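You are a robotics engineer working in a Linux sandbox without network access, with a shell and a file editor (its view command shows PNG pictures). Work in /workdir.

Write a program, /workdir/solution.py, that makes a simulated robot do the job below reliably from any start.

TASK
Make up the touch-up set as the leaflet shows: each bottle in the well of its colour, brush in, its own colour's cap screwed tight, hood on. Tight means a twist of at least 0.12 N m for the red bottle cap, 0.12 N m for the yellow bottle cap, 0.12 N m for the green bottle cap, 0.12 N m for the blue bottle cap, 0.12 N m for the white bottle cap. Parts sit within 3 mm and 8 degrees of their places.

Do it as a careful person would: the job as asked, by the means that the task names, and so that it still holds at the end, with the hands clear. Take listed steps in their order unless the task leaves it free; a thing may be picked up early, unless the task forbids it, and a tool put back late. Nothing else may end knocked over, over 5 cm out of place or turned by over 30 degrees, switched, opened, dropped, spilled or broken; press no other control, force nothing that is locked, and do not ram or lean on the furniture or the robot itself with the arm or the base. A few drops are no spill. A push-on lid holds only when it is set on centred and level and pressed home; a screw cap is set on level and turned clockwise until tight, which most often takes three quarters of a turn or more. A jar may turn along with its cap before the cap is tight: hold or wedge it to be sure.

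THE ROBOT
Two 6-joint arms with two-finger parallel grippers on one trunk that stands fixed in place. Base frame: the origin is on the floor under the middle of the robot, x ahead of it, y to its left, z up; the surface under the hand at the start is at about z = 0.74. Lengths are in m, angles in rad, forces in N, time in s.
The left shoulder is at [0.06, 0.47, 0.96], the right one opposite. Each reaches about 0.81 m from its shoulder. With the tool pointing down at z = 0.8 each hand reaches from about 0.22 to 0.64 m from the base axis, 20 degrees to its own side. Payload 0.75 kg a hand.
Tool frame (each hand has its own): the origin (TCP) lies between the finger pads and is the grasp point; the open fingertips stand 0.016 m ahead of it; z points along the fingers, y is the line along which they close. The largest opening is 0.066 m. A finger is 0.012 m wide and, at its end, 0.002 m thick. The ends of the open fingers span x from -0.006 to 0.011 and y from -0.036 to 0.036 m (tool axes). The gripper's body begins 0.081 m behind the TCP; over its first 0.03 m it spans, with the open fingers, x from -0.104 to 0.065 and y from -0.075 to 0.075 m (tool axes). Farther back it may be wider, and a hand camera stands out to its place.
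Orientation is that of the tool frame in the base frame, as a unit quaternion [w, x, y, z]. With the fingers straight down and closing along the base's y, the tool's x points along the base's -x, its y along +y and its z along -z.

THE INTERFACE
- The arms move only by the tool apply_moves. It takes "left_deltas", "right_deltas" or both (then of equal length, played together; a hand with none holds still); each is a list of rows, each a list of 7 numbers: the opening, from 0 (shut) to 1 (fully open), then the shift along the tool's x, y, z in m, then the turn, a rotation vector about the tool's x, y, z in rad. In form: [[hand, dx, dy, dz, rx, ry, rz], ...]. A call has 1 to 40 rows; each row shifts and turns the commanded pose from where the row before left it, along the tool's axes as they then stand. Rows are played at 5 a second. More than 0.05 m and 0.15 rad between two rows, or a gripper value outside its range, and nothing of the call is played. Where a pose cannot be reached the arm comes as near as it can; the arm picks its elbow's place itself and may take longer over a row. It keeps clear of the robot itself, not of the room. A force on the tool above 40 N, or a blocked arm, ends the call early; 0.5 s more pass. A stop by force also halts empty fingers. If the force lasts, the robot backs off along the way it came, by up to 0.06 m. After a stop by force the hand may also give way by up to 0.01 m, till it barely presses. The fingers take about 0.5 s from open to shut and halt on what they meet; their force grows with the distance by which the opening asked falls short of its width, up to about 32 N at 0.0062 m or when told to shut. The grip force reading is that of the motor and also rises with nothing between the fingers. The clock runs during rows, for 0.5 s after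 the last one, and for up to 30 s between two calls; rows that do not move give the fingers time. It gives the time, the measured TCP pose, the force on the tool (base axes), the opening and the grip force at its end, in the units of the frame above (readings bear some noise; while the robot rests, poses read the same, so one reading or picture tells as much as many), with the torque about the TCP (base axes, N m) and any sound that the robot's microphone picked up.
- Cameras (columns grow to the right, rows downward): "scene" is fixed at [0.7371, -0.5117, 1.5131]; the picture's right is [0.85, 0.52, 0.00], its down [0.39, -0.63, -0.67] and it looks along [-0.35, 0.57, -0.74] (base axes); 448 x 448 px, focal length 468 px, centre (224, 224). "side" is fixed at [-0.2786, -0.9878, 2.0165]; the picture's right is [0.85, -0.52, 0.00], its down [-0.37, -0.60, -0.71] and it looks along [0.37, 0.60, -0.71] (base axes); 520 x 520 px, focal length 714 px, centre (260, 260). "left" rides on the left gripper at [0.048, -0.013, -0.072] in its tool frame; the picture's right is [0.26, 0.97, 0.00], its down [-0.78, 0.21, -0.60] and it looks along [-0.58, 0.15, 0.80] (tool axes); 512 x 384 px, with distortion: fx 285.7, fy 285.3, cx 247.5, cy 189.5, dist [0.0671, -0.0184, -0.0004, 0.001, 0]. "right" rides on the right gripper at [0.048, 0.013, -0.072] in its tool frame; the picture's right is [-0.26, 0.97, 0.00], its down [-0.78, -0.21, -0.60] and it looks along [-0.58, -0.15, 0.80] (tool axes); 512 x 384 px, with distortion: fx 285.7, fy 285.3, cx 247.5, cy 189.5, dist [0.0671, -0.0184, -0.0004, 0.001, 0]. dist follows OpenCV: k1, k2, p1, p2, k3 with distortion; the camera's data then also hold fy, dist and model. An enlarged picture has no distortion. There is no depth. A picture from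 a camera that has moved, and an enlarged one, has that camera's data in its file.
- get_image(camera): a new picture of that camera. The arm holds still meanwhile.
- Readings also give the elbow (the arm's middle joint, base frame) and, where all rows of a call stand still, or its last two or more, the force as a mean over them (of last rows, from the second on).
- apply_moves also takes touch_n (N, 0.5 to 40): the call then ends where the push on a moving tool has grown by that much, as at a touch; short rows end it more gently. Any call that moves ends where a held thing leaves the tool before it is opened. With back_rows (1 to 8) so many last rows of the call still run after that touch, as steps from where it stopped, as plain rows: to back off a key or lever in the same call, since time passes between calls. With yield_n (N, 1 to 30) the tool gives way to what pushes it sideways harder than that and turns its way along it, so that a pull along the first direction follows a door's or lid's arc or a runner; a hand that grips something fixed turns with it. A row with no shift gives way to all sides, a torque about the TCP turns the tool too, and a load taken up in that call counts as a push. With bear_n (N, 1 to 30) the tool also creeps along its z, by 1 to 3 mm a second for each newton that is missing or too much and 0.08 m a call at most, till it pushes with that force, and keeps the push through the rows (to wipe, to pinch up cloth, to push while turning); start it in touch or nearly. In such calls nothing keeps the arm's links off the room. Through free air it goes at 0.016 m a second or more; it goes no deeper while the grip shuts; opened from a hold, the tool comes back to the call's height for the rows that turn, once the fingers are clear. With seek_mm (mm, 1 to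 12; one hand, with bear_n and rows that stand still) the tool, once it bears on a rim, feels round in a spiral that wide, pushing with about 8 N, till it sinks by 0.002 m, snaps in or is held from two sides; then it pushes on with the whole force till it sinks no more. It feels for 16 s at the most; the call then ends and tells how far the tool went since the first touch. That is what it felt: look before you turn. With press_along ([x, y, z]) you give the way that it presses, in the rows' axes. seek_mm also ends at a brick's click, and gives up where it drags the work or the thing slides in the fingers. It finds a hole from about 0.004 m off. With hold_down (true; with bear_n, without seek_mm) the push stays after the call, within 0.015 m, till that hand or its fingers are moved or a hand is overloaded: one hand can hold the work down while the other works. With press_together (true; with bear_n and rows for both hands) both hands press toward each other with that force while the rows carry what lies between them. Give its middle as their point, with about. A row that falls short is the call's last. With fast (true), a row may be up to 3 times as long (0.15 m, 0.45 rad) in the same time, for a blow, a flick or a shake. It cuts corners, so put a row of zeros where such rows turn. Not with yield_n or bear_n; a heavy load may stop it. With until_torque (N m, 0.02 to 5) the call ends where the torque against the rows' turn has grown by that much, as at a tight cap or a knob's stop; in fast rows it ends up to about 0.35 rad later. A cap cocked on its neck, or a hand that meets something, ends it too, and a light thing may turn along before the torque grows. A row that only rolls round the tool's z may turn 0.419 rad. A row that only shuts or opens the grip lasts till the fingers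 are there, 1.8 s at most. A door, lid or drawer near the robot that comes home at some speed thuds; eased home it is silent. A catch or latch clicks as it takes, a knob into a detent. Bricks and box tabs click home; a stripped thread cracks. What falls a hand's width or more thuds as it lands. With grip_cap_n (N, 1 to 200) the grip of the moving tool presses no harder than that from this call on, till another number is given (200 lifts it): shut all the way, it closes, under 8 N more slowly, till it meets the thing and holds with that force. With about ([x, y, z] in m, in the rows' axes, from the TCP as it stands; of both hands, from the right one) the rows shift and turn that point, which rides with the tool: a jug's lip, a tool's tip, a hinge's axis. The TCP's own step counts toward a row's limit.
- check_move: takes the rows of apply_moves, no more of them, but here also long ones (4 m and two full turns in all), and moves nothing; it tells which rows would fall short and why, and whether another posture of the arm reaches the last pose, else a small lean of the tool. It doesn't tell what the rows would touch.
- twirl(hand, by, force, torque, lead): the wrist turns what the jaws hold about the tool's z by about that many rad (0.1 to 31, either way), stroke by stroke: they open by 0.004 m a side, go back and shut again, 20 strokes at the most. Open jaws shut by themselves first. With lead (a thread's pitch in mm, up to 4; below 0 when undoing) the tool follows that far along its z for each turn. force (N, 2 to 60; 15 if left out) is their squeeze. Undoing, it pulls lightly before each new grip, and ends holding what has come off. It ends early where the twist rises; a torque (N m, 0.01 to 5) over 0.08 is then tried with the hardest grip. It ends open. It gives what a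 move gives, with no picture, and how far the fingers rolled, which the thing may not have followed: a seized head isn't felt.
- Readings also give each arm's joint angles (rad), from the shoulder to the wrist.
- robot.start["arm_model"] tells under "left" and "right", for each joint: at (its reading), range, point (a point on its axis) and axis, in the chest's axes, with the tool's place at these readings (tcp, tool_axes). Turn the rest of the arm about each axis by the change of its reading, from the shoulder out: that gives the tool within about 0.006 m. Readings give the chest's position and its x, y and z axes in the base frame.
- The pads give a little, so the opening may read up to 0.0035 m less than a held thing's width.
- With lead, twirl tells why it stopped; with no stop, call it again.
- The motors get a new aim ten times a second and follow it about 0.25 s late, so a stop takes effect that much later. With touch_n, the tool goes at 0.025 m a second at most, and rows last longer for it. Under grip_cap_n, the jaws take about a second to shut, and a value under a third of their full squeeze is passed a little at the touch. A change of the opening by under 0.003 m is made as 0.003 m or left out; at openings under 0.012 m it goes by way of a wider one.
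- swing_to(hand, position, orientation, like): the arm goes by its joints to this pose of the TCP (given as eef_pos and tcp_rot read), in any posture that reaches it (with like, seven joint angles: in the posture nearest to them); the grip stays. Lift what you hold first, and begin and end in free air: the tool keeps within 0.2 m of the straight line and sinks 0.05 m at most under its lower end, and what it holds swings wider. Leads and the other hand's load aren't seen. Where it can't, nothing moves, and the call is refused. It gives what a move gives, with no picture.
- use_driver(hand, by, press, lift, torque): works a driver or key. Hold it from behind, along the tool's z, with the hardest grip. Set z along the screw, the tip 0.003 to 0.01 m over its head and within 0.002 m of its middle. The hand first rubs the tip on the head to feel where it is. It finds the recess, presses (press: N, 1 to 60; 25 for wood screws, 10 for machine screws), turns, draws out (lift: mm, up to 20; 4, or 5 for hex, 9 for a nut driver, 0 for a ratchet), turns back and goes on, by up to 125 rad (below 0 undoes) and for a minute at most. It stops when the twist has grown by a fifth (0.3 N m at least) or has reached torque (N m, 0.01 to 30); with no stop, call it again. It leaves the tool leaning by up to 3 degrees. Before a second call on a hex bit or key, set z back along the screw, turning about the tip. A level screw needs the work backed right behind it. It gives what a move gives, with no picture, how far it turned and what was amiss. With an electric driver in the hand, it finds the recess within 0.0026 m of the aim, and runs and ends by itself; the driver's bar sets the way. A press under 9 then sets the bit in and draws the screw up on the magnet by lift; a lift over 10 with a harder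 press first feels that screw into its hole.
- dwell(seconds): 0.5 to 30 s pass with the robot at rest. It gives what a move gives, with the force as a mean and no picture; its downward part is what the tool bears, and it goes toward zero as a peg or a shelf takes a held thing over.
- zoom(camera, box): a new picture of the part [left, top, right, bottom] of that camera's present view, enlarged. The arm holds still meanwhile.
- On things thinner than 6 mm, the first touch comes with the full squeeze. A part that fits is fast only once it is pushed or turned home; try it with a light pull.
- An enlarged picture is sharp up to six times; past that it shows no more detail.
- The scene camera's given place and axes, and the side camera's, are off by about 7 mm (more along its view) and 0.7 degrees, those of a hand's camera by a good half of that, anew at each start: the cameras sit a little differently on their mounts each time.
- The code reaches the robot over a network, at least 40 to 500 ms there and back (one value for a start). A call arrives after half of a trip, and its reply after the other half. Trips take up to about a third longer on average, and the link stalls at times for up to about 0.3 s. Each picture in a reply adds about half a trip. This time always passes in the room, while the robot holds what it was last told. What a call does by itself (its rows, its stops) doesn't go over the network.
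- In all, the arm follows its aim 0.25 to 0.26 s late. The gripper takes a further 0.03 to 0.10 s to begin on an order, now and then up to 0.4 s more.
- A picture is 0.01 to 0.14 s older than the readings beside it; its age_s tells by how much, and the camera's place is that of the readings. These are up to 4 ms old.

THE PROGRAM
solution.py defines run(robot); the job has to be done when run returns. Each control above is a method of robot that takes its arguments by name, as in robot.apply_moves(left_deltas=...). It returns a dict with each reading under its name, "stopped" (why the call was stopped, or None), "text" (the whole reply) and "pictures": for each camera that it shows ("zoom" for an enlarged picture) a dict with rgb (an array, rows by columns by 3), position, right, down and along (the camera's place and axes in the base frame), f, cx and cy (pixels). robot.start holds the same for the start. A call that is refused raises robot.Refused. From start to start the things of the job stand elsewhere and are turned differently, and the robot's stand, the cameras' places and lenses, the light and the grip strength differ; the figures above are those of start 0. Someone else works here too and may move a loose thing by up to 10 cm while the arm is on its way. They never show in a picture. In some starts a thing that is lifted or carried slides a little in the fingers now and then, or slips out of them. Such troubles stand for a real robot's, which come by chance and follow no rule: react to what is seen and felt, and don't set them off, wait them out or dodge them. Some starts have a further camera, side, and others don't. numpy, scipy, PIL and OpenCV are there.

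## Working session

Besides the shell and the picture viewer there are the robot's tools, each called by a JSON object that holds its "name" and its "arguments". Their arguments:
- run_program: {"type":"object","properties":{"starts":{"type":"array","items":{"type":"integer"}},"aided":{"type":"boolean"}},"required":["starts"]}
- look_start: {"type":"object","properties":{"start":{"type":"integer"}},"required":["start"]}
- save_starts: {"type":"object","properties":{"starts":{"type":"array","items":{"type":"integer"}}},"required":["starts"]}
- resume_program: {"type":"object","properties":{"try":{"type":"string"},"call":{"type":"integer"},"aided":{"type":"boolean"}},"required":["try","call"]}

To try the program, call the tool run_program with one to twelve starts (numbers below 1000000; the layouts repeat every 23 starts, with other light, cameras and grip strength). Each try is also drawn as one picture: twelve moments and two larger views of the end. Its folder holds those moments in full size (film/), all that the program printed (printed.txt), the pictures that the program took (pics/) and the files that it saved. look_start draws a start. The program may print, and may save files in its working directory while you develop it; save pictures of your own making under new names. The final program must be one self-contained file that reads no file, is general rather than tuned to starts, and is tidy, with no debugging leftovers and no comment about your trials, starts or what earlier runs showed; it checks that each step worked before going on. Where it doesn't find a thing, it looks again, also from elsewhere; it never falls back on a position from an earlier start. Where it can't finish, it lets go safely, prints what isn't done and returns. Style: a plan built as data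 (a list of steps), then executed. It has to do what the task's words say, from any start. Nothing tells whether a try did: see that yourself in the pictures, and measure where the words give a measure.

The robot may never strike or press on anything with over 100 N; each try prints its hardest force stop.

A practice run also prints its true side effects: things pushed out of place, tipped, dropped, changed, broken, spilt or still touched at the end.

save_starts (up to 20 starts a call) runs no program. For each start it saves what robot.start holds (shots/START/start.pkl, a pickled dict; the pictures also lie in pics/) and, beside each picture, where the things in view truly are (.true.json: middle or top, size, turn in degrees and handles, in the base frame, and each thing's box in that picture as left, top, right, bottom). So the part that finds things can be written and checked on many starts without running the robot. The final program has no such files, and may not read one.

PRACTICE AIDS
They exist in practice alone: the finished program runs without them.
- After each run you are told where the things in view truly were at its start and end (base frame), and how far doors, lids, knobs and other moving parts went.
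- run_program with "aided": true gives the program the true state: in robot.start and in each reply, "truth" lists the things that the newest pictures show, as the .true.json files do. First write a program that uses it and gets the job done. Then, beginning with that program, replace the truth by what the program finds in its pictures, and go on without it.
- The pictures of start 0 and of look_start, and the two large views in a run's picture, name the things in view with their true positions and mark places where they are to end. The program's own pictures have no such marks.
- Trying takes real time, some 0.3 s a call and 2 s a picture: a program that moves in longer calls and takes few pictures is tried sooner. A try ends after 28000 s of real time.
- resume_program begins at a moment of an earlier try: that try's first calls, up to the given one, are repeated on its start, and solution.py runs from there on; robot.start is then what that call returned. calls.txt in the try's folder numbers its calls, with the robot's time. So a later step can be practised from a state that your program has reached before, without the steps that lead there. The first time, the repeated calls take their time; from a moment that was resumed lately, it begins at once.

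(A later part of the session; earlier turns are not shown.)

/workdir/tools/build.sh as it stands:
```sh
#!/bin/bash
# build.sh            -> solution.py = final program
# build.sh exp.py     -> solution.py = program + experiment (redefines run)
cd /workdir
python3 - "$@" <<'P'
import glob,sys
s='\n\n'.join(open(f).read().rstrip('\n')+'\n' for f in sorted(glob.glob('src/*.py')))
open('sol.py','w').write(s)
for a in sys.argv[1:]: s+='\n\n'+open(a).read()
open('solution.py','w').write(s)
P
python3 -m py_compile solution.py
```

```bash
cd /workdir && cat src/62_finding.py src/63_marks.py src/65_survey.py
```

```text
# ---------------------------------------------------------------- finding things by their colours

LOOK_NAMES = COLOURS + ('dark',)
UNKNOWN = 255
GRID = 5 * MM
SURE = 0.7                      # the merit of a match that needs no closer look

# Points within each kind, and the look that they have where it isn't the thing's own colour.
PROBES = {'bottle': [(corners((-12, 0, 12), (-12, 0, 12), (-25, -12, 2, 15)), None), (ring(6, 24, 4), 'white')],
          'cap': [(np.vstack([ring(10.5, z, 8) for z in (-11, 0, 11)]), None)],
          'brush': [(np.vstack([ring(5.5, 17, 5), ring(5.5, 25, 5), corners((0,), (0,), np.arange(-13, 12, 4))]), None),
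                    (corners((0,), (0,), np.arange(-24, -16, 1.3)), 'dark')],
          'hood': [(corners((-4.5, 4.5), (-22, -11, 0, 11, 22), (35, 46)), None)]}
# Points just outside each kind.
SHELLS = {'bottle': np.vstack([corners((-21, 21), (-10, 10), (-18, 12)), corners((-10, 10), (-21, 21), (-18, 12))]),
          'cap': np.vstack([ring(19, -7, 6), ring(19, 9, 6), ring(6, 20, 2), ring(6, -20, 2)]),
          'brush': np.vstack([ring(13, 21, 6), ring(8, -4, 4), ring(3, 33, 2)]),
          'hood': np.vstack([corners((-14, 14), (-18, 0, 18), (44,)), corners((0,), (-33, 33), (40, 46)), corners((0,), (-15, 15), (57,))])}
CORES = {'bottle': -5, 'cap': 0, 'brush': 21, 'hood': 40.5}       # the height of each kind's thickest part on its axis, mm
CORE_SIZES = {'bottle': 15, 'cap': 12, 'brush': 6.5, 'hood': 7}    # and its radius
# The ways in which each kind rests on a level top: the lean of its axis (degrees), and the height of its middle (mm).
STANCES = {'bottle': ((0, 28.5), (90, 15)), 'cap': ((0, 13.5), (90, 13)), 'brush': ((90, 8), (180, 27)), 'hood': ((0, 49.5), (90, 28))}


def ramp(values, low, high):
    return np.clip((values - low) / (high - low), 0, 1)


def backdrop(tone, ground):
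    """The tones of a ground round each pixel, leaving out what stands on it."""
    size = ground.shape[::-1]
    small, known = (cv2.resize(np.float32(image), (size[0] // 8, size[1] // 8), interpolation=cv2.INTER_AREA) for image in (tone, ground))
    known = known > 0.95
    if not known.any():
        return np.full_like(tone, np.nan)
    mean = usual = np.median(small[known], 0)
    for _ in range(3):
        weight = np.float32(known / (1 + (((small - mean) / (0.3, 0.08, 0.08)) ** 2).sum(-1)) ** 2)[..., None]
        mean = (cv2.GaussianBlur(small * weight, (0, 0), 5) + 1e-4 * usual) / (cv2.GaussianBlur(weight, (0, 0), 5)[..., None] + 1e-4)
    return cv2.resize(mean, size)


def classify(view, tray):
    """How much each pixel has each of the looks, in per cent; UNKNOWN where the bench itself might have that look."""
    tone = tones(view.rgb)
    light, redness, yellowness = np.moveaxis(tone, -1, 0)
    hidden, leaflet, case = view.cover(view.screens, 4), view.cover([(LEAFLET, tray)]), view.cover([(piece, tray) for piece in TRAY], 2)
    board, table, free = view.cover([(BOARD, tray)], -1), view.cover([(TABLE, tray)], -3), ~(hidden | leaflet | case)
    wood, grey = backdrop(tone, board & free), backdrop(tone, table & ~board & free)
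    clipped = view.rgb.max(-1) > 248
    warmth = np.maximum(wood[..., 1] + wood[..., 2], 0.3 * ~clipped)
    on_wood = ramp((redness + yellowness) / np.where(warmth > 0.06, warmth, np.nan), 0.8, 0.45)
    on_wood *= ramp(light - wood[..., 0] - 0.35 * case, -0.6, -0.35)
    headroom = np.minimum(tones(np.full(3, 255.0))[0] - grey[..., 0], 0.25)
    on_grey = ramp((light - grey[..., 0]) / np.where(headroom > 0.06, headroom, np.nan), 0.15, 0.8)
    plain = ramp(np.hypot(redness, yellowness), 0.3, 0.2)
    looks = np.stack([plain * np.where(board, on_wood, np.where(table, on_grey, np.nan)),
                      ramp(yellowness, -0.15, -0.3), ramp(np.minimum(-redness, yellowness), 0.03, 0.18),
                      ramp(yellowness - 0.5 * redness, 0.27, 0.42) * ramp(redness, -0.12, -0.04), ramp(redness, 0.3, 0.5),
                      plain * ramp(light - np.where(table & ~board & free, grey[..., 0], wood[..., 0]), -0.2, -0.5)], -1)
    strips = view.cover([(piece, tray) for piece in TRAY if piece.facing is not None], 2)
    looks[(view.rgb[..., :2].min(-1) > 243) & (looks[..., 3] < 0.5), 3] = np.nan
    looks[hidden] = looks[leaflet | strips, :-1] = looks[case, -1] = np.nan
    return np.nan_to_num(looks * 100, nan=UNKNOWN).astype(np.uint8)


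class Evidence:
    """What a set of views tells of the looks of points in space."""

    def __init__(self, world, views):
        self.views, self.tray = views, world.tray
        self.looks = [classify(view, world.tray) for view in views]
        self.depths = [view.depths([(piece, world.tray) for piece in BENCH if piece.planes is not None]) for view in views]
        for thing in world.things:
            self.explain(thing)
        axes = np.meshgrid(np.arange(-0.235, 0.16, GRID), np.arange(-0.5, 0.53, GRID), np.arange(-0.038, 0.085, GRID), indexing='ij')
        self.grid = carry(world.tray, np.stack(axes, -1))
        self.filled = self(self.grid)

    def explain(self, thing):
        """Count the pixels on a thing that has been found for no other."""
        for view, looks in zip(self.views, self.looks):
            if thing.kind == 'hood':
                looks[view.cover(thing.solids(), 2), LOOK_NAMES.index('white')] = UNKNOWN
            looks[view.cover([solid for solid in thing.solids() if solid[0].look], 2)] = UNKNOWN

    def near(self, point):
        """The same, of only the views that show what lies round a point."""
        part = copy.copy(self)
        keep = [k for k, view in enumerate(self.views) if view.sees(point + corners(*[(-25, 25)] * 3)).any()]
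        part.views, part.looks, part.depths = ([column[k] for k in keep] for column in (self.views, self.looks, self.depths))
        return part

    def __call__(self, points):
        """For each point and look, the share of the views in which it has that look; less where few show it."""
        flat = points.reshape(-1, 3)
        total, count = np.zeros((2, len(flat), len(LOOK_NAMES)), np.float32)
        for view, looks, depths in zip(self.views, self.looks, self.depths):
            pixels, depth = view.project(flat)
            seen = np.flatnonzero(view.inside(pixels))
            columns, rows = (pixels[seen] + 0.5).astype(int).T
            values, depth = looks[rows, columns], depth[seen]
            sharpness = np.minimum(view.f * MM / np.maximum(depth, 0.02), 1) ** 2 * (depth < depths[rows, columns] + MM)
            weight = np.float32(sharpness)[:, None] * (values != UNKNOWN)
            total[seen] += weight * values
            count[seen] += weight
        return (total / (count + 0.15) / 100).reshape(*points.shape[:-1], -1)

    def score(self, kind, colour, poses):
        """How well a thing of this kind and colour would match the views in each pose (0 to 1).
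        Glare and labels look white, so that counts in part for any colour."""
        points = np.vstack([points for points, _ in PROBES[kind]] + [SHELLS[kind]])
        looks = np.array([LOOK_NAMES.index(look or colour) for points, look in PROBES[kind] for _ in points])
        shares = self(points @ poses[:, :3, :3].transpose(0, 2, 1) + poses[:, None, :3, 3])
        inner = shares[:, np.arange(len(looks)), looks] * (1 + shares[:, :len(looks), 0] * (looks > 0))
        return np.minimum(inner, 1).mean(1) - 0.5 * shares[:, len(looks):, looks[0]].mean(1)

    def cores(self, kind, colour):
        """Points at which the thickest part of such a thing may lie, the likeliest first."""
        look, size = LOOK_NAMES.index(colour), CORE_SIZES[kind]
        full = ndimage.gaussian_filter(self.filled[..., look], 0.55 * size * MM / GRID, mode='constant')
        peaks = self.grid[(full == ndimage.maximum_filter(full, 3)) & (full > 0.12)]
        inner, outer = (self(peaks[:, None] + points)[..., look].mean(1)
                        for points in (corners(*[(-0.5 * size, 0.5 * size)] * 3), ring(1.9 * size + 2, 0, 8)))
        heights = np.array([height + np.cos(lean * DEG) * CORES[kind] for lean, height in STANCES[kind]]) * MM
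        aloft = abs((peaks[:, 2] - ground_under(self.tray, peaks))[:, None] - heights).min(1)
        rank = inner - 0.7 * outer - 0.3 * ramp(aloft, 0.008, 0.025)
        cores = []
        for k in np.argsort(-rank):
            if inner[k] > 0.15 and len(cores) < 12 and all(length(peaks[k] - core) > 0.015 for core in cores):
                cores.append(peaks[k])
        return cores


def ground_under(tray, points):
    flat = carry(inv(tray), points) * (1, 1, 0)
    return np.select([top.distance(flat + top.middle * Z) < 0 for top in (TRAY[0], BOARD)], (TRAY_Z, BOARD_Z), TABLE_Z)


def rest_poses(tray, kind, core):
    """Poses in which a thing would rest on the tray, the board or the table with its core over this point."""
    rots = [(yaw[:3, :3] @ turn(Y * lean * DEG), height) for lean, height in STANCES[kind] for yaw in YAWS[::3 if lean == 90 else 5]]
    return np.array([frame(rot, (*(core - rot[:, 2] * CORES[kind] * MM)[:2], ground_under(tray, core) + height * MM)) for rot, height in rots])


def spread_about(thing, point, shifts, turns, axes=np.eye(3)):
    """The spread of a thing that may shift, and turn about a point on its axis (mm)."""
    lever = np.eye(6)
    lever[:3, 3:] = np.cross(thing[:3, 2] * point * MM, np.eye(3)).T
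    return lever @ spread_of(shifts, turns, axes) @ lever.T


def climb(evidence, kind, colour, poses, freedom):
    """Better each pose's match by ever narrower random nudges. Returns those that end apart, best first, with their scores."""
    dice, count = np.random.default_rng(0), len(poses)
    for size in (1, 0.8, 0.6, 0.45, 0.3, 0.2):
        trials = np.repeat(poses, 20, 0)
        deltas = dice.normal(size=(len(trials), 6)) * freedom * size * np.repeat((0.6 * CORE_SIZES[kind] * MM, 20 * DEG), 3)
        deltas[::20] = 0
        core = trials[:, :3, 2] * CORES[kind] * MM
        trials[:, :3, :3] = Rotation.from_rotvec(deltas[:, 3:]).as_matrix() @ trials[:, :3, :3]
        trials[:, :3, 3] += deltas[:, :3] + core - trials[:, :3, 2] * CORES[kind] * MM
        scores = evidence.score(kind, colour, trials).reshape(count, -1)
        poses, scores = trials[scores.argmax(1) + 20 * np.arange(count)], scores.max(1)
    kept = []
    for k in np.argsort(-scores):
        if all(poses[k, :3, 2] @ pose[:3, 2] < 0.95 or length(gap(pose, poses[k])[:3]) > 0.006 for pose, _ in kept):
            kept.append((poses[k], scores[k]))
    return kept


def best_views(views, thing, solids, most=5):
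    """The views that show a thing largest."""
    points = carry(thing.pose, PROBES[thing.kind][0][0])
    worth = np.array([view.sees(points, solids).mean() * min(view.f * MM / length(view.eye - thing.at), 2) for view in views])
    return [views[k] for k in np.argsort(-worth)[:most] if worth[k] > 0.25]


def matches(world, evidence, kind, colour, cores, resting):
    """Things that match the views with their cores near these points, resting level or anyhow, each with its merit (0 to 1)."""
    guesses, solids = [], world.solids(opaque=True)
    rocks = kind == 'brush'
    for core in cores:
        part = evidence.near(core)
        if resting:
            poses, freedom = rest_poses(world.tray, kind, core), (1, 1, 0.3 * rocks, 0.4 * rocks, 0.4 * rocks, 1)
        else:
            poses = np.array([frame(rot, core - rot[:, 2] * CORES[kind] * MM) for rot in Rotation.random(300, random_state=0).as_matrix()])
            poses, freedom = poses[np.argsort(-part.score(kind, colour, poses))[:12]], 1
        guesses += [(score, pose, part) for pose, score in climb(part, kind, colour, poses, freedom)[:4]]
    for score, pose, part in sorted(guesses, key=lambda guess: -guess[0])[:6]:
        if score > 0.2:
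            thing = Thing(kind, colour, pose)
            sizes = (2.5, 8) if not resting or rocks else ((3, 3, 1), (1, 1, 10))
            fit = fit_shape(thing.shape, pose, best_views(part.views, thing, solids), spread_about(pose, CORES[kind], *sizes), solids)
            thing.pose = fit.pose
            yield thing, 0.5 * part.score(kind, colour, fit.pose[None])[0] + 0.6 * fit.support * min(fit.count / 40, 1)


def find(world, evidence, kind, colour):
    """The best match for a thing, if there is a passable one, and its merit."""
    cores = evidence.cores(kind, colour)
    best, most, log = None, 0.45, []
    for some, resting in ((cores[:2], True), (cores[2:], True), (cores[:4], False)):
        for thing, merit in matches(world, evidence, kind, colour, some, resting):
            merit -= 0.07 * (not resting)
            log.append(merit)
            if merit > most:
                best, most = thing, merit
            if most > 0.76:
                break
        if most > SURE:
            break
    TRACE('find', None, (), f'{colour} {kind} {most:.2f} of ' + ' '.join(f'{m:.2f}' for m in log))
    return best, most


INVENTORY = ([('bottle', colour) for colour in COLOURS[1:]] + [('cap', colour) for colour in COLOURS[1:]]
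             + [('hood', 'dark'), ('bottle', 'white'), ('cap', 'white')] + [('brush', 'white')] * len(COLOURS))


def missing(world):
    wanted = list(INVENTORY)
    for thing in world.things:
        wanted.remove((thing.kind, thing.colour))
    return wanted


def find_things(world, views):
    """Look through the views for each thing whose place isn't known. Returns those found, each with its merit."""
    evidence, found = Evidence(world, views), []
    for kind, colour in missing(world):
        thing, merit = find(world, evidence, kind, colour)
        if thing:
            world.things.append(thing)
            evidence.explain(thing)
            found.append((thing, merit))
    return found
# ---------------------------------------------------------------- which way round a bottle or a cap is

def label_shows(view, pose, solids):
    """How plainly a view shows two lines of print on a bottle's -y side (over 1 for sure); not a number where it can't."""
    heights = np.arange(-6, 13.1, 0.5)
    points = carry(pose, corners(np.arange(-7, 8, 2), (-15,), heights)).reshape(8, -1, 3)
    if pose[:3, 1] @ unit(view.eye - pose[:3, 3]) > -0.2 or view.sees(points[::3, ::6].reshape(-1, 3), solids).mean() < 0.95:
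        return np.nan
    pixels = view.project(points)[0]
    light = tones(view.sample(pixels).mean(0))[:, 0]
    paper, upper, between, lower, foot = (np.interp(z + np.arange(-3, 4) / 2, heights, light) for z in (10, 7, 3.3, -0.5, -3.6))
    shows = np.minimum(np.minimum(paper, between) - upper, np.minimum(between, foot) - lower).max() / 0.04
    sharpness = abs(np.linalg.det([(pixels[:, -1] - pixels[:, 0]).mean(0), unit((pixels[-1] - pixels[0]).mean(0))])) / np.ptp(heights)
    return shows if shows > 1 or sharpness > 0.8 else np.nan


def mouth_shows(view, pose, solids, end=-13.5, radius=11.7):
    """How plainly a view shows a hollow in a cap's end, or in another with this z and radius (over 1 for sure);
    not a number where it can't."""
    way = carry(inv(pose), view.eye)
    inner, rim = carry(pose, ring(0.34 * radius, end, 12)), carry(pose, ring(radius, end, 12))
    if unit(way)[2] * np.sign(end) < 0.35 or view.f * MM / length(way) < 0.7 or view.sees(np.vstack([inner, rim]), solids).mean() < 0.8:
        return np.nan
    inner, rim = (tones(view.sample(view.project(points)[0]))[:, 0] for points in (inner, rim))
    return (np.percentile(rim, 60) - np.percentile(inner, 60)) / 0.5


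# For each kind with a mark: the test, the way that the mark faces, and the turns that leave its outline as it was.
MARKS = {'bottle': (label_shows, -Y, YAWS[::6]), 'cap': (mouth_shows, -Z, [np.eye(4), spin(X * np.pi)])}


def orient(world, thing, views):
    """Turn a thing's pose the right way round, looking at the sides that the views don't show until its mark is seen."""
    test, facing, turns = MARKS[thing.kind]
    solids, shows = world.solids(thing, opaque=True), np.full(len(turns), np.nan)

    def more_views():
        yield from ((view, thing.pose) for view in views)
        for camera in world.fixed_cameras:
            yield refitted(world.gaze(camera, carry(thing.pose, SKINS[thing.kind] * 1.6)))
        for k in np.argsort(np.nan_to_num(shows, nan=-9)):
            way = -(thing.pose @ turns[k])[:3, :3] @ facing
            arm = world.approach(thing.at, 0.2, unit(way * (1, 1, 0)), 0.65 * length(way[:2]), 0.6) if way[2] < 0.7 else None
            if arm:
                yield refitted(world.look(arm, carry(thing.pose, SKINS[thing.kind] * 1.6)))

    def refitted(view):
        return view, fit_shape(thing.shape, thing.pose, [view], spread_of(1.2, 1), solids).pose

    for count, (view, pose) in enumerate(more_views(), 1):
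        shows = np.fmax(shows, [test(view, pose @ by, solids) for by in turns])
        thing.oriented = (shows > 1).any() or thing.kind == 'cap' and (shows < 0.6).any()
        if thing.oriented and count >= len(views):
            break
    TRACE('orient', None, (), f'{thing.name} {shows.round(1)} after {count - len(views)}')
    thing.pose = thing.pose @ turns[np.nan_to_num(shows, nan=0.95).argmax()]
# ---------------------------------------------------------------- looking round

# Views for the left hand, mirrored for the right: the point looked at (tray frame, mm), from how far (m),
# along which heading (degrees) and how far from straight down (rad).
TOUR = [((0, 50), 0.30, -35, 0.50), ((0, 70), 0.23, 0, 0.45), ((-10, 70), 0.22, -60, 0.15), ((0, 40), 0.26, -90, 0.65),
        ((-130, 170), 0.28, -110, 0.45), ((-170, 390), 0.28, -90, 0.25), ((-180, 280), 0.30, 0, 0.15),
        ((-90, 380), 0.26, 20, 0.50), ((30, 400), 0.28, -60, 0.25), ((-40, 200), 0.28, 0, 0.60)]
CLOSE_TOUR = [((x, y), 0.23, -50 * (k % 3), 0.3) for k, (y, x) in enumerate(itertools.product((50, 180, 310, 430), (-190, -65, 60)))]


def guess_tray(view):
    """The pose in which the tray's row of colour strips shows best."""
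    places = np.stack(np.meshgrid(np.arange(0.33, 0.75, 0.003), np.arange(-0.25, 0.3, 0.004), TRAY_Z), -1)[:, :, 0]
    guesses = []
    for yaw in np.arange(-4, 5) * 0.04:
        def tone(xs, k):
            offsets = corners(xs, (k - 2) * WELL_PITCH + np.array([-8, 8]), (0,)) @ turn(Z * yaw).T
            return tones(np.mean([view.sample(view.project(places + offset)[0]) for offset in offsets], 0))

        white, blue, green, yellow, red = (tone((-20, 20), k) - tone((0,), k) for k in range(len(COLOURS)))
        score = np.clip([white[..., 0], -blue[..., 2], -green[..., 1], yellow[..., 0], yellow[..., 2], red[..., 1]], 0.01, 1).prod(0)
        guesses.append((score.max(), frame(turn(Z * yaw), places.reshape(-1, 3)[score.argmax()])))
    return max(guesses, key=lambda guess: guess[0])[1]


def find_tray(world):
    """Find the tray roughly, with the fixed cameras or else with a hand's."""
    middle = carry(world.tray, corners((-120, 120), (-200, 250), (0,)))

    def views():
        for camera in world.fixed_cameras:
            yield world.gaze(camera, middle)
        for x, arm in itertools.product((0.48, 0.6), world.arms.values()):
            if world.approach(np.array([x, 0.08 * SIDES[arm.side], TRAY_Z]), 0.34, X, arms=[arm]):
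                yield world.look(arm)

    for view in views():
        fit = fit_shape(BENCH, guess_tray(view), [view], spread_of((5, 5, 8), (1.5, 1.5, 2)))
        TRACE('find tray', view, [(BENCH, fit.pose)], f'{fit.support:.2f} {fit.count}')
        if fit.support > 0.65 and fit.count > 60:
            world.calibration.guess = world.calibration.tray = frame(turn(Z * heading(fit.pose[:3, 0])), (*fit.pose[:2, 3], TRAY_Z))
            return
    raise Trouble('found no tray')


def tour(world, stops, pause=0):
    """Take each hand's camera to these stops and return the views."""
    views = []
    for arm, ((x, y), distance, bearing, slant) in itertools.product(world.arms.values(), stops):
        side = SIDES[arm.side]
        if world.approach(carry(world.tray, np.array([x, y * side, -15]) * MM), distance, level(bearing * side * DEG), slant, arms=[arm]):
            if pause:
                world.robot.dwell(seconds=pause)
            views.append(world.look(arm))
            world.sight_tray(views[-1])
    return views


def fixed_views(world):
    """Views of the whole bench from the fixed cameras, each set right by how it shows the tray."""
    views = []
    world.use(None)
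    for camera in list(world.fixed_cameras):
        view = world.gaze(camera, carry(world.tray, corners((-130, 40), (-140, 140), (0,))))
        fit = fit_well(BENCH, world.tray, [view], spread_of(14, 0.8), world.screens(), 4)
        TRACE('fixed', view, [(BENCH, fit.pose)], f'{fit.support:.2f} {fit.count}')
        if fit.support > 0.6 and fit.count > 50:
            view.pose = world.fixed_cameras[camera] = world.tray @ inv(fit.pose) @ view.pose
            views += [view] + [world.gaze(camera, carry(world.tray, corners((-220, 130), ys, (-30,))))
                               for ys in ((-460, -130), (-170, 170), (130, 490))]
        else:
            del world.fixed_cameras[camera]
    return views


def survey(world):
    """Find each thing whose place isn't known, looking closer at doubtful ones and from elsewhere for missing ones."""
    views, fixed = tour(world, TOUR), fixed_views(world)
    looked_at, toured_close = [], False
    for rounds_left in (3, 2, 1, 0):
        views = [world.aligned(view) for view in views]
        doubtful = [thing for thing, merit in find_things(world, views + fixed)
                    if merit < (0.55 if not rounds_left or any(length(thing.at - point) < 0.02 for point in looked_at) else SURE)]
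        world.things = [thing for thing in world.things if thing not in doubtful]
        if not missing(world) or not rounds_left:
            break
        new = [thing.at for thing in doubtful if all(length(thing.at - point) > 0.02 for point in looked_at)]
        if len(new) < len(missing(world)) and not toured_close:
            views, toured_close = views + tour(world, CLOSE_TOUR, 1), True
        for point in new:
            views += world.close_views(point, 60)
        looked_at += new
    world.unexplored = []
    for thing in world.loose():
        if thing.kind in MARKS:
            orient(world, thing, views + fixed)
    TRACE('survey', world)


def set_up(world):
    """Find the tray, and how the cameras sit on the hands."""
    for arm in world.arms.values():
        arm.take_aim()
        world.park(arm)
        world.sight_fingers(arm)
    find_tray(world)
```

```bash
cd /workdir && cat src/70_plan.py src/80_hands.py
```

```text
# ---------------------------------------------------------------- choosing grips and relays

@dataclass
class Hold:
    """A way to grip a thing, at any pitch of the hand about the line along which the fingers close."""
    height: float               # mm along the thing's axis
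    depth: float                # mm by which the fingertips reach past that
    width: float                # mm
    yaw: float = 0              # degrees by which that line is turned about the axis
    endways: bool = False       # that line lies along the axis
    risk: float = 0             # cost as against the surest grip

    def grip(self, pitch, twist=0):
        """The tool's pose in the thing's frame."""
        rot = turn(Z * (self.yaw * DEG + twist)) @ turn(X * self.endways * np.pi / 2) @ turn(Y * pitch) @ DOWN
        return frame(rot, Z * self.height * MM) @ shift(np.array([-3, 0, self.depth - 16]) * MM)


HOLDS = {'bottle': [Hold(9, 6, 30, yaw) for yaw in (0, 90, 180, 270)],
         'cap': [Hold(4, 5, 26), Hold(0, 4, 27, endways=True, risk=6)],
         'brush': [Hold(21, 4, 16), *(Hold(height, 5, 4, risk=8) for height in (2, -5, -12)), Hold(21, -3.6, 12, endways=True, risk=34),
                   Hold(0, 4, 54, endways=True, risk=30)],
         'hood': [*(Hold(41, 5, 50 + (skew != 0), yaw + skew, risk=abs(skew) / 2) for yaw in (0, 180) for skew in (0, 11, -11, 19, -19)),
                  *(Hold(41, 5, 14, yaw, risk=4) for yaw in (90, 270))]}
PAD = np.array([3, 0, 11]) * MM     # where things sit between the fingers
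SPARE = 4 * MM                      # the least room beside each open finger
GRAZING = 60                        # the least cost of a grip in which a finger may graze something
BACK_OFF = shift(-0.045 * Z)
CAP_WIDTH, STROKE_STEP = 26 * MM, 7.5 * DEG


def grips_of(thing, holds, mount):
    """All tool poses in which the gripper clears the rest of a thing, each with the width gripped and its risk."""
    found = []
    for hold in holds:
        grips = np.array([hold.grip(k * 7.5 * DEG) for k in range(-24, 24)])
        rest = [solid for solid in thing.solids(np.eye(4)) if solid[0].distance(Z * hold.height * MM) > 0]
        room = clearance(gripper_balls(hold.width * MM, mount), grips, rest)
        found += [(grip, hold.width * MM, hold.risk) for grip in grips[room > -0.0005]]
    return map(np.array, zip(*found))


def likenesses(kind, pose, rolls=(0,)):
    """The poses that can't be told from this one; of a lying round thing, those with y level or rolled by so many degrees."""
    if kind == 'bottle':
        return pose[None]
    if kind == 'hood':
        return pose @ YAWS[::12]
    if abs(pose[2, 2]) > 0.95:
        return pose @ YAWS
    return np.concatenate([pose @ spin(Z * (np.arctan2(pose[2, 1], pose[2, 0]) + roll * DEG)) @ YAWS[::12] for roll in rolls])


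def posture_cost(arm, tools):
    """How awkward the arm is in each of these tool poses."""
    joints = arm.joints_at(tools)
    room = room_to_limits(joints)
    cost = 5 * (1 + tools[..., 2, 2]) + 15 * np.maximum(0.2 - room, 0) + 0.15 * abs(np.nan_to_num(joints[..., 5]))
    return np.where(room > 0.02, cost, np.inf)


def crowding_cost(arm, tools, opening, solids):
    """How near the gripper comes to the solids in each of these tool poses, and on its way in and out."""
    balls = gripper_balls(opening, arm.mount)
    tips, rest = (np.vstack([some, some - (0, 0, 0.02, 0)]) for some in (balls[balls[:, 2] > 0.008], balls[balls[:, 2] <= 0.008]))
    rest = np.vstack([rest, balls[balls[:, 3] > 0] + (*BACK_OFF[:3, 3], 0)])
    near, far = clearance(tips, tools, solids, 0.008), clearance(rest, tools, solids, 0.012)
    cost = 3 * (1 - near / 0.008) ** 2 + 12 * (1 - far / 0.012) ** 2 + (far < 0.002) * (GRAZING - 8000 * far + 16)
    return np.where((near > -0.001) & (far > -0.0015), cost, np.inf)


def free_spots(world, thing):
    """Places on the board with room round them, spread over it."""
    border = 15 * (thing.kind == 'hood')
    grid = carry(world.tray, corners(np.arange(border - 172, 100 - border, 15), np.arange(border - 330, 331 - border, 15), (-30,)))
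    standing = [solid for solid in world.solids(thing) if carry(solid[1], solid[0].points)[:, 2].max() > BOARD_Z + 0.004]
    room = clearance(np.array([(0, 0, 0.005, 0), (0, 0, 0.03, 0)]), [shift(point) for point in grid], standing, 0.06)
    spots = []
    for k in np.argsort(0.03 * grid[:, 0] + 0.01 * abs(grid[:, 1]) - room):
        if room[k] > 0.032 and all(length(grid[k] - spot) > 0.055 for spot in spots):
            spots.append(grid[k])
    return spots


def relay_places(world, thing):
    """Ways to leave a thing on the board for a new grip, each with its likenesses."""
    heights = dict(STANCES[thing.kind])
    stances = [shift(Z * heights[0] * MM)] if 0 in heights else []
    if not stances or thing.axis[2] < 0.7:
        flat = frame(turn(Y * np.pi / 2), np.array([-HOLDS[thing.kind][0].height, 0, heights[90]]) * MM)
        stances += list(flat @ YAWS[::6]) if thing.kind == 'bottle' else [flat]
    kinds = []
    for stance in stances:
        alike = len(likenesses(thing.kind, stance))
        kinds += [likenesses(thing.kind, yaw @ stance) for yaw in (YAWS[:1] if alike == 24 else YAWS[::2])]
    return [shift(spot) @ poses for spot in free_spots(world, thing) for poses in kinds]


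@dataclass
class Leg:
    """One carry of a thing in one grip."""
    arm: Arm
    grip: np.ndarray
    width: float
    start: np.ndarray
    end: np.ndarray
    last: bool
    cost: float                 # of this leg and those after it
    skew: np.ndarray            # the turn that the fingers give the thing as they shut, in its own frame
    slack: float = 0            # by how much that makes it narrower than `width`

    def tool(self, pose):
        return pose @ self.skew @ self.grip


def plan_leg(world, thing, goal=None, holds=None):
    """The first leg of the easiest way to get a thing to its goal, if need be by way of relays on the board.
    With no goal, any free place on the board will do."""
    goals = [] if goal is None else [likenesses(thing.kind, goal)]
    places = [likenesses(thing.kind, thing.pose, (0, 13, -13))] + goals + relay_places(world, thing)
    numbers = np.arange(len(places))
    final = numbers == 1 if goals else numbers > 0
    poses, place = np.concatenate(places), np.repeat(numbers, [len(p) for p in places])
    firsts = np.searchsorted(place, numbers)
    arms, solids = list(world.arms.values()), world.solids(thing)
    grips, widths, risks = grips_of(thing, holds or HOLDS[thing.kind], arms[0].mount)
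    upward = poses[:, 2, :3]
    rows, columns = np.nonzero((abs(upward @ grips[:, :3, 1].T) < 0.26) & (upward @ grips[:, :3, 2].T < -0.42))
    cost = np.full((len(poses), 2, len(grips)), np.inf, np.float32)
    for a, arm in enumerate(arms):
        cost[rows, a, columns] = posture_cost(arm, poses[rows] @ grips[columns]) + risks[columns] / 2
    load = np.c_[SKINS[thing.kind], np.zeros(len(SKINS[thing.kind]))]
    checked = set()

    def check(p, a):
        """Add the costs of crowding at one place for one arm."""
        checked.add((p, a))
        rows, columns = np.nonzero(np.isfinite(cost[:, a]) & (place == p)[:, None])
        tools = poses[rows] @ grips[columns]
        extra = np.where(np.isfinite(posture_cost(arms[a], tools @ BACK_OFF) + posture_cost(arms[a], raised(tools, 0.03))), 0, np.inf)
        for width in np.unique(widths[columns]):
            same = widths[columns] == width
            extra[same] += crowding_cost(arms[a], tools[same], width + 2 * SPARE, solids)
        if 0 < p <= len(goals):                 # with its camera underneath, a hand doesn't see the seat
            extra += 8 * np.maximum(-tools[:, 2, 0] - 0.3, 0)
        if p > len(goals) and len(rows):
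            room = clearance(load, [raised(poses[rows[0]], z) for z in (0.015, 0.03, 0.045)], solids, 0.015).min()
            extra += 600 * (0.015 - room) if room > 0.006 else np.inf
        cost[rows, a, columns] += extra

    for p, a in itertools.product(range(1 + len(goals)), range(2)):
        check(p, a)
    while True:
        left = np.where(final, 0, np.inf)
        for _ in range(4):
            onward = cost + np.where(place == 0, np.inf, left[place])[:, None, None].astype(np.float32)
            total = cost + onward.min(0) + 10
            left = np.minimum(left, np.minimum.reduceat(total.min((1, 2)), firsts))
        if not np.isfinite(left[0]):
            raise Cornered
        legs, p = [], 0
        while not final[p]:
            k, a, g = np.unravel_index(total[place == p].argmin(), total[place == p].shape)
            legs.append((a, g, firsts[p] + k, onward[:, a, g].argmin()))
            p = place[legs[-1][3]]
        new = {(place[k], a) for a, _, *ends in legs for k in ends} - checked
        if not new:
            a, g, start, end = legs[0]
            TRACE('plan', None, (), f'{thing.name} {left[0]:.1f} ' + ' | '.join(f'{arms[a].side} w{widths[g] / MM:.0f} tilt{np.arccos(-(poses[s] @ grips[g])[2, 2]) / DEG:.0f}>{np.arccos(-(poses[e] @ grips[g])[2, 2]) / DEG:.0f} to {poses[e][:3, 3].round(3)}' for a, g, s, e in legs) + f' checks {len(checked)}')
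            return Leg(arms[a], grips[g], widths[g], poses[start], poses[end], len(legs) == 1, left[0], np.eye(4))
        for p, a in new:
            check(p, a)


def legs_askew(world, brush):
    """Legs to a relay in which the fingers come askew at a brush's stem, and turn it square as they shut."""
    for angle, height, way in itertools.product(np.array([25, 45, 60]) * DEG, (-3, -10), (1, -1)):
        turned = Thing(brush.kind, brush.colour, spin(Z * way * angle, carry(brush.pose, Z * height * MM)) @ brush.pose)
        with contextlib.suppress(Cornered):
            leg = plan_leg(world, turned, holds=[Hold(height, 5, 4 / np.cos(angle) + 8 * np.tan(angle), risk=15 * angle)])
            yield replace(leg, start=brush.pose, last=False, skew=inv(brush.pose) @ leg.start, slack=leg.width - 4 * MM)


def best_leg(world, thing, goal):
    legs = []
    with contextlib.suppress(Cornered):
        legs.append(plan_leg(world, thing, goal))
    if thing.kind == 'brush' and all(leg.cost > GRAZING for leg in legs):
        legs += legs_askew(world, thing)
    if not legs:
        raise Cornered(f'no grip gets the {thing.name} to its place')
    return min(legs, key=lambda leg: leg.cost)


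def plan_strokes(world, cap):
    """The arm, and its grips from first to last, for the longest clockwise stroke on a cap that sits on its bottle."""
    best, solids = (0, None, None), world.solids(cap)
    for arm, pitch in itertools.product(world.arms.values(), np.arange(-7, 8) * 7.5 * DEG):
        grips = np.array([HOLDS['cap'][0].grip(pitch, -k * STROKE_STEP) for k in range(48)])
        tools = cap.pose @ grips
        cost = posture_cost(arm, tools) + posture_cost(arm, tools @ BACK_OFF) * 0.01
        fit = np.isfinite(cost)
        if fit.any():
            cost[fit] += crowding_cost(arm, tools[fit], CAP_WIDTH + 2 * SPARE, solids)
        for first in np.flatnonzero(np.isfinite(cost)):
            span = np.arange(first, first + 28) % 48
            worth = np.arange(28) / (8 + np.arange(28)) / (10 + np.maximum.accumulate(cost[span]))
            if worth.max() > best[0]:
                best = worth.max(), arm, grips[span[:worth.argmax() + 1]]
    if best[1] is None:
        raise Trouble(f'no room to turn the {cap.name}')
    return best[1:]
# ---------------------------------------------------------------- picking up and putting down

def locate(world, thing, views, reach=7, tries=2, rise=1):
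    """Fit a thing at rest to the views, within about `reach` mm beside and `rise` mm over or under where it was.
    Returns whether it is there."""
    rocks, core = thing.kind == 'brush' and abs(thing.axis[2]) < 0.9, CORES[thing.kind]
    spread = spread_about(thing.pose, core, (reach, reach, rise), (3 if rocks or rise > 1 else 0.7, 3 if rocks else 0.7, reach * 1.5))
    guesses = [spin(unit(np.cross(thing.axis, Z)) * rock * DEG, carry(thing.pose, core * MM * Z)) @ thing.pose for rock in (0, 8, -8)[:1 + 2 * rocks]]
    solids = world.solids(thing, opaque=True) + world.loads()
    fits = [fit_well(thing.shape, guess, views, spread, solids, tries) for guess in guesses]
    fit = max(fits, key=lambda fit: fit.support + fit.hold + 0.04 * (fit is fits[0]))
    TRACE('locate', views[-1], [(thing.shape, fit.pose)], f'{thing.name} {fit.support:.2f} {fit.count} {fit.hold:.2f} {(gap(thing.pose, fit.pose) / (MM, MM, MM, DEG, DEG, DEG)).round(1)}')
    good = fit.support > 0.55 and fit.count > 20 and (rise == 1 or fit.hold > 0.52)
    if good:
        thing.pose = fit.pose
    return good


def look_at(world, arm, thing, room=1.5):
    return world.look(arm, carry(thing.pose if thing.in_hand is None else arm.pose @ thing.in_hand, SKINS[thing.kind] * room))


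def sight_load(world, arm):
    """See how the held thing sits in the fingers; it may have slid there."""
    thing = arm.held
    view = look_at(world, arm, thing)
    guess, pad, lever = view.tool @ thing.in_hand, carry(view.tool, PAD), np.eye(6)
    lever[:3, 3:] = np.cross(pad - guess[:3, 3], np.eye(3)).T
    shape, fits = SHAPES[thing.kind]('shaded') if thing.colour == 'white' else thing.shape, []
    for slid, turned in ((2, 5), (5, 15)):
        spread = lever @ spread_of((slid, 0.4, slid), (1, turned, 1), view.tool[:3, :3]) @ lever.T
        if thing.kind == 'hood':
            spread = spread_of((1, 1, 2 * slid), (0.3, 0.3, 2))
        fits.append(fit_well(shape, guess, [view], spread, tries=1 + 4 * len(fits)))
        if fits[0].support > 0.7:
            break
    fit = fits[-1] if fits[-1].support > fits[0].support + 0.1 else fits[0]
    if thing.kind == 'hood':                    # its handle doesn't show how far off it is: take the least slide that looks the same
        ray, slide = view.tool[:3, :3] @ ((PAD - arm.mount[:3, 3]) * (1, 0, 1)), gap(guess, fit.pose)[:3]
        weights = ray * (9, 9, 1)
        slide -= ray * (weights @ slide) / (weights @ ray)
        fit.pose = shift(slide * (length(slide) > 4 * MM)) @ guess
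    TRACE('load', view, [(shape, fit.pose)], f'{thing.name} {fit.support:.2f} {fit.count} {len(fits)} {(gap(thing.in_hand, inv(view.tool) @ fit.pose) / (MM, MM, MM, DEG, DEG, DEG)).round(1)}')
    if fit.support > 0.5 and fit.count > 15:
        thing.in_hand = inv(view.tool) @ fit.pose


def roomy_opening(world, arm, tool, thing, width):
    """The opening that keeps the fingers clearest of both a thing and its neighbours."""
    spares = SPARE + np.array([0, 1, 2, 4]) * MM
    solids = [solid for solid in world.solids(thing) if solid[0] not in (BOARD, TABLE)]
    room = [clearance(gripper_balls(width + 2 * spare, arm.mount), tool, solids)[0] for spare in spares]
    return min(width + 2 * spares[np.minimum(spares, room).argmax()], FULL_OPENING)


def hover(world, thing, leg):
    """Take the hand to just before its grip and look at the thing. Returns whether it lies as planned."""
    arm = leg.arm
    world.use(arm)
    thing.pose = leg.start
    arm.opening = min(leg.width + 0.018, FULL_OPENING)
    world.travel(arm, leg.tool(thing.pose) @ BACK_OFF)
    if thing.kind == 'hood':                    # once it is held, it veils the tray
        world.sight_tray(world.look(arm))
    if not locate(world, thing, [look_at(world, arm, thing)], tries=4):
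        world.robot.dwell(seconds=1.5)
        seen = locate(world, thing, [look_at(world, arm, thing, 2.5)], 12, 10)
        if not seen and all(length(thing.at - point) > 0.005 for point in world.blind_spots):
            world.blind_spots.append(thing.at)
            raise Trouble(f'the {thing.name} is not where it was')
    moved = gap(leg.tool(leg.start), leg.tool(thing.pose))
    return length(moved[:3]) < 0.005 and length(moved[3:]) < 9 * DEG


def take(world, thing, leg):
    """Put the fingers round a thing and shut them."""
    arm, goal = leg.arm, leg.tool(thing.pose)
    opening = arm.opening = roomy_opening(world, arm, goal, thing, leg.width)
    arm.slide(goal @ shift(-0.018 * Z))
    arm.slide(shift(0.4 * (carry(goal, -0.018 * Z) - arm.pose[:3, 3])) @ goal, 0.01)
    TRACE('at grip', None, (), (gap(arm.pose, goal) / (MM, MM, MM, DEG, DEG, DEG)).round(1))
    arm.grip(0)
    TRACE('take', None, (), f'{thing.name} width {arm.width / MM:.1f} of {leg.width / MM:.1f} open {opening / MM:.0f}')
    if not max(leg.width - leg.slack - 5 * MM, 0.8 * MM) < arm.width < leg.width - leg.slack + 3 * MM:
        arm.grip(opening)
        raise Trouble(f'missed the {thing.name}')
    in_hand = inv(arm.pose) @ thing.pose @ leg.skew
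    middle = carry(in_hand @ leg.grip, PAD)
    squared = spin(swing((in_hand @ leg.grip)[:3, 1], Y), middle)
    arm.held, arm.held_width, thing.in_hand, thing.home = thing, arm.width, shift(-middle[1] * Y) @ squared @ in_hand, None


def lift(world, arm):
    """Raise the held thing till it is clear, first drawing it out if it lies under the rack."""
    balls, start = world.balls(arm), arm.pose
    solids = [solid for solid in world.solids() if solid[0] not in (BOARD, TABLE)]

    def room(way, solids):
        poses = [shift(way * share + 0.003 * Z) @ start for share in (0.25, 0.6, 1)] + [shift(way + Z * z) @ start for z in (0.014, 0.027, 0.04)]
        return clearance(balls, poses, solids, 0.003).min() if np.isfinite(arm.joints_at(poses)).all() else -1

    way = 0 * Z
    if arm.held.kind != 'hood' and -1 < room(way, [(RACK_BAR, world.tray)]) < 0.003:
        ways = [way] + [level(bearing) * size for size in (0.012, 0.025, 0.045, 0.06) for bearing in np.arange(12) * np.pi / 6]
        way = max(ways, key=lambda way: room(way, solids) - 0.04 * length(way))
        TRACE('draw out', None, (), f'{(way / MM).round()} {room(way, solids) / MM:.1f}')
        arm.slide(shift(way + 0.004 * Z) @ start, 0.01)
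    tops = [top for top in (shift(way + Z * z) @ start for z in (0.02, 0.04, 0.07, 0.1)) if np.isfinite(arm.joints_at(top)).all()]
    if tops:
        arm.slide(next((top for top in tops[1:] if clearance(balls[balls[:, 3] == 0], top, solids)[0] > 0), tops[-1]))


def release(world, arm):
    """Open the fingers and draw them back."""
    thing = arm.held
    thing.pose = arm.pose @ thing.in_hand
    arm.held = thing.in_hand = None
    arm.grip(roomy_opening(world, arm, arm.pose, thing, arm.held_width + 1.5 * MM))
    arm.slide(arm.pose @ BACK_OFF)


def put_down(world, arm, pose):
    thing = arm.held
    world.travel(arm, raised(pose, 0.03) @ inv(thing.in_hand))
    sight_load(world, arm)
    goal = pose @ inv(thing.in_hand)
    arm.slide(raised(goal, 0.006))
    arm.slide(goal, 0.006, force=-0.5 * Z)
    TRACE('down', None, (), (gap(arm.pose, goal) / (MM, MM, MM, DEG, DEG, DEG)).round(1))
    release(world, arm)
    thing.pose = pose


def fetch(world, thing, goal=None):
    """Take a thing up in a grip that suits its goal. Returns the arm and the pose in which it is to arrive."""
    for _ in range(8):
        leg = best_leg(world, thing, goal)
        if hover(world, thing, leg):
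            take(world, thing, leg)
            lift(world, leg.arm)
            if leg.last:
                return leg.arm, leg.end
            put_down(world, leg.arm, leg.end)
    raise Trouble(f'found no grip for the {thing.name}')


def effort(world, thing, goal=None):
    try:
        return plan_leg(world, thing, goal).cost
    except Cornered:
        return np.inf


def effort_with(world, thing, other, pose):
    """How hard it would be to take a thing up if another stood in this pose."""
    pose, other.pose = other.pose, pose
    cost = effort(world, thing)
    other.pose = pose
    return cost


def make_way(world, thing, seat):
    """Set aside the loose things that corner this one, and those that it would corner from its seat."""
    others = sorted((other for other in world.loose() if other is not thing), key=lambda other: length(other.at - thing.at))
    for other in others:
        in_way = (length(other.at - thing.at) < 0.15 and (cost := effort(world, thing)) > GRAZING
                  and effort_with(world, thing, other, raised(other.pose, -1)) < cost - 20)
        walled_in = (other.kind != 'hood' and length(other.at - seat[:3, 3]) < 0.12
                     and effort_with(world, other, thing, seat) > effort(world, other) + 6)
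        if in_way or walled_in:
            TRACE('set aside', None, (), f'{other.name} {in_way} {walled_in}')
            put_down(world, *fetch(world, other))


def free_hand(world, arm):
    """Put back what a hand holds, and draw its fingers out from among the things."""
    if arm.held:
        arm.note(world.robot.dwell(seconds=0.6))
    if arm.held and arm.width > 0.4 * arm.held_width:
        with contextlib.suppress(Trouble):
            lift(world, arm)
            put_down(world, arm, arm.held.pose)
    if arm.held:
        arm.held.in_hand, arm.held = None, None
    if arm.opening == 0:
        arm.grip(arm.width + 2 * SPARE + 4 * MM)
    if arm.pose[2, 3] < TRAY_Z + 0.09:
        with contextlib.suppress(Trouble):
            arm.slide(arm.pose @ BACK_OFF)
```

```bash
cd /workdir && tools/build.sh tools/trace.py && python3 -c "import ast;ast.parse(open('solution.py').read())" && python3 -m pyflakes sol.py 2>/dev/null | head; rm -rf /tmp/src_038; cp -r src /tmp/src_038; df -h /workdir | tail -1
```

```text
/dev/vda        252G  8.3G   73G  11% /
```

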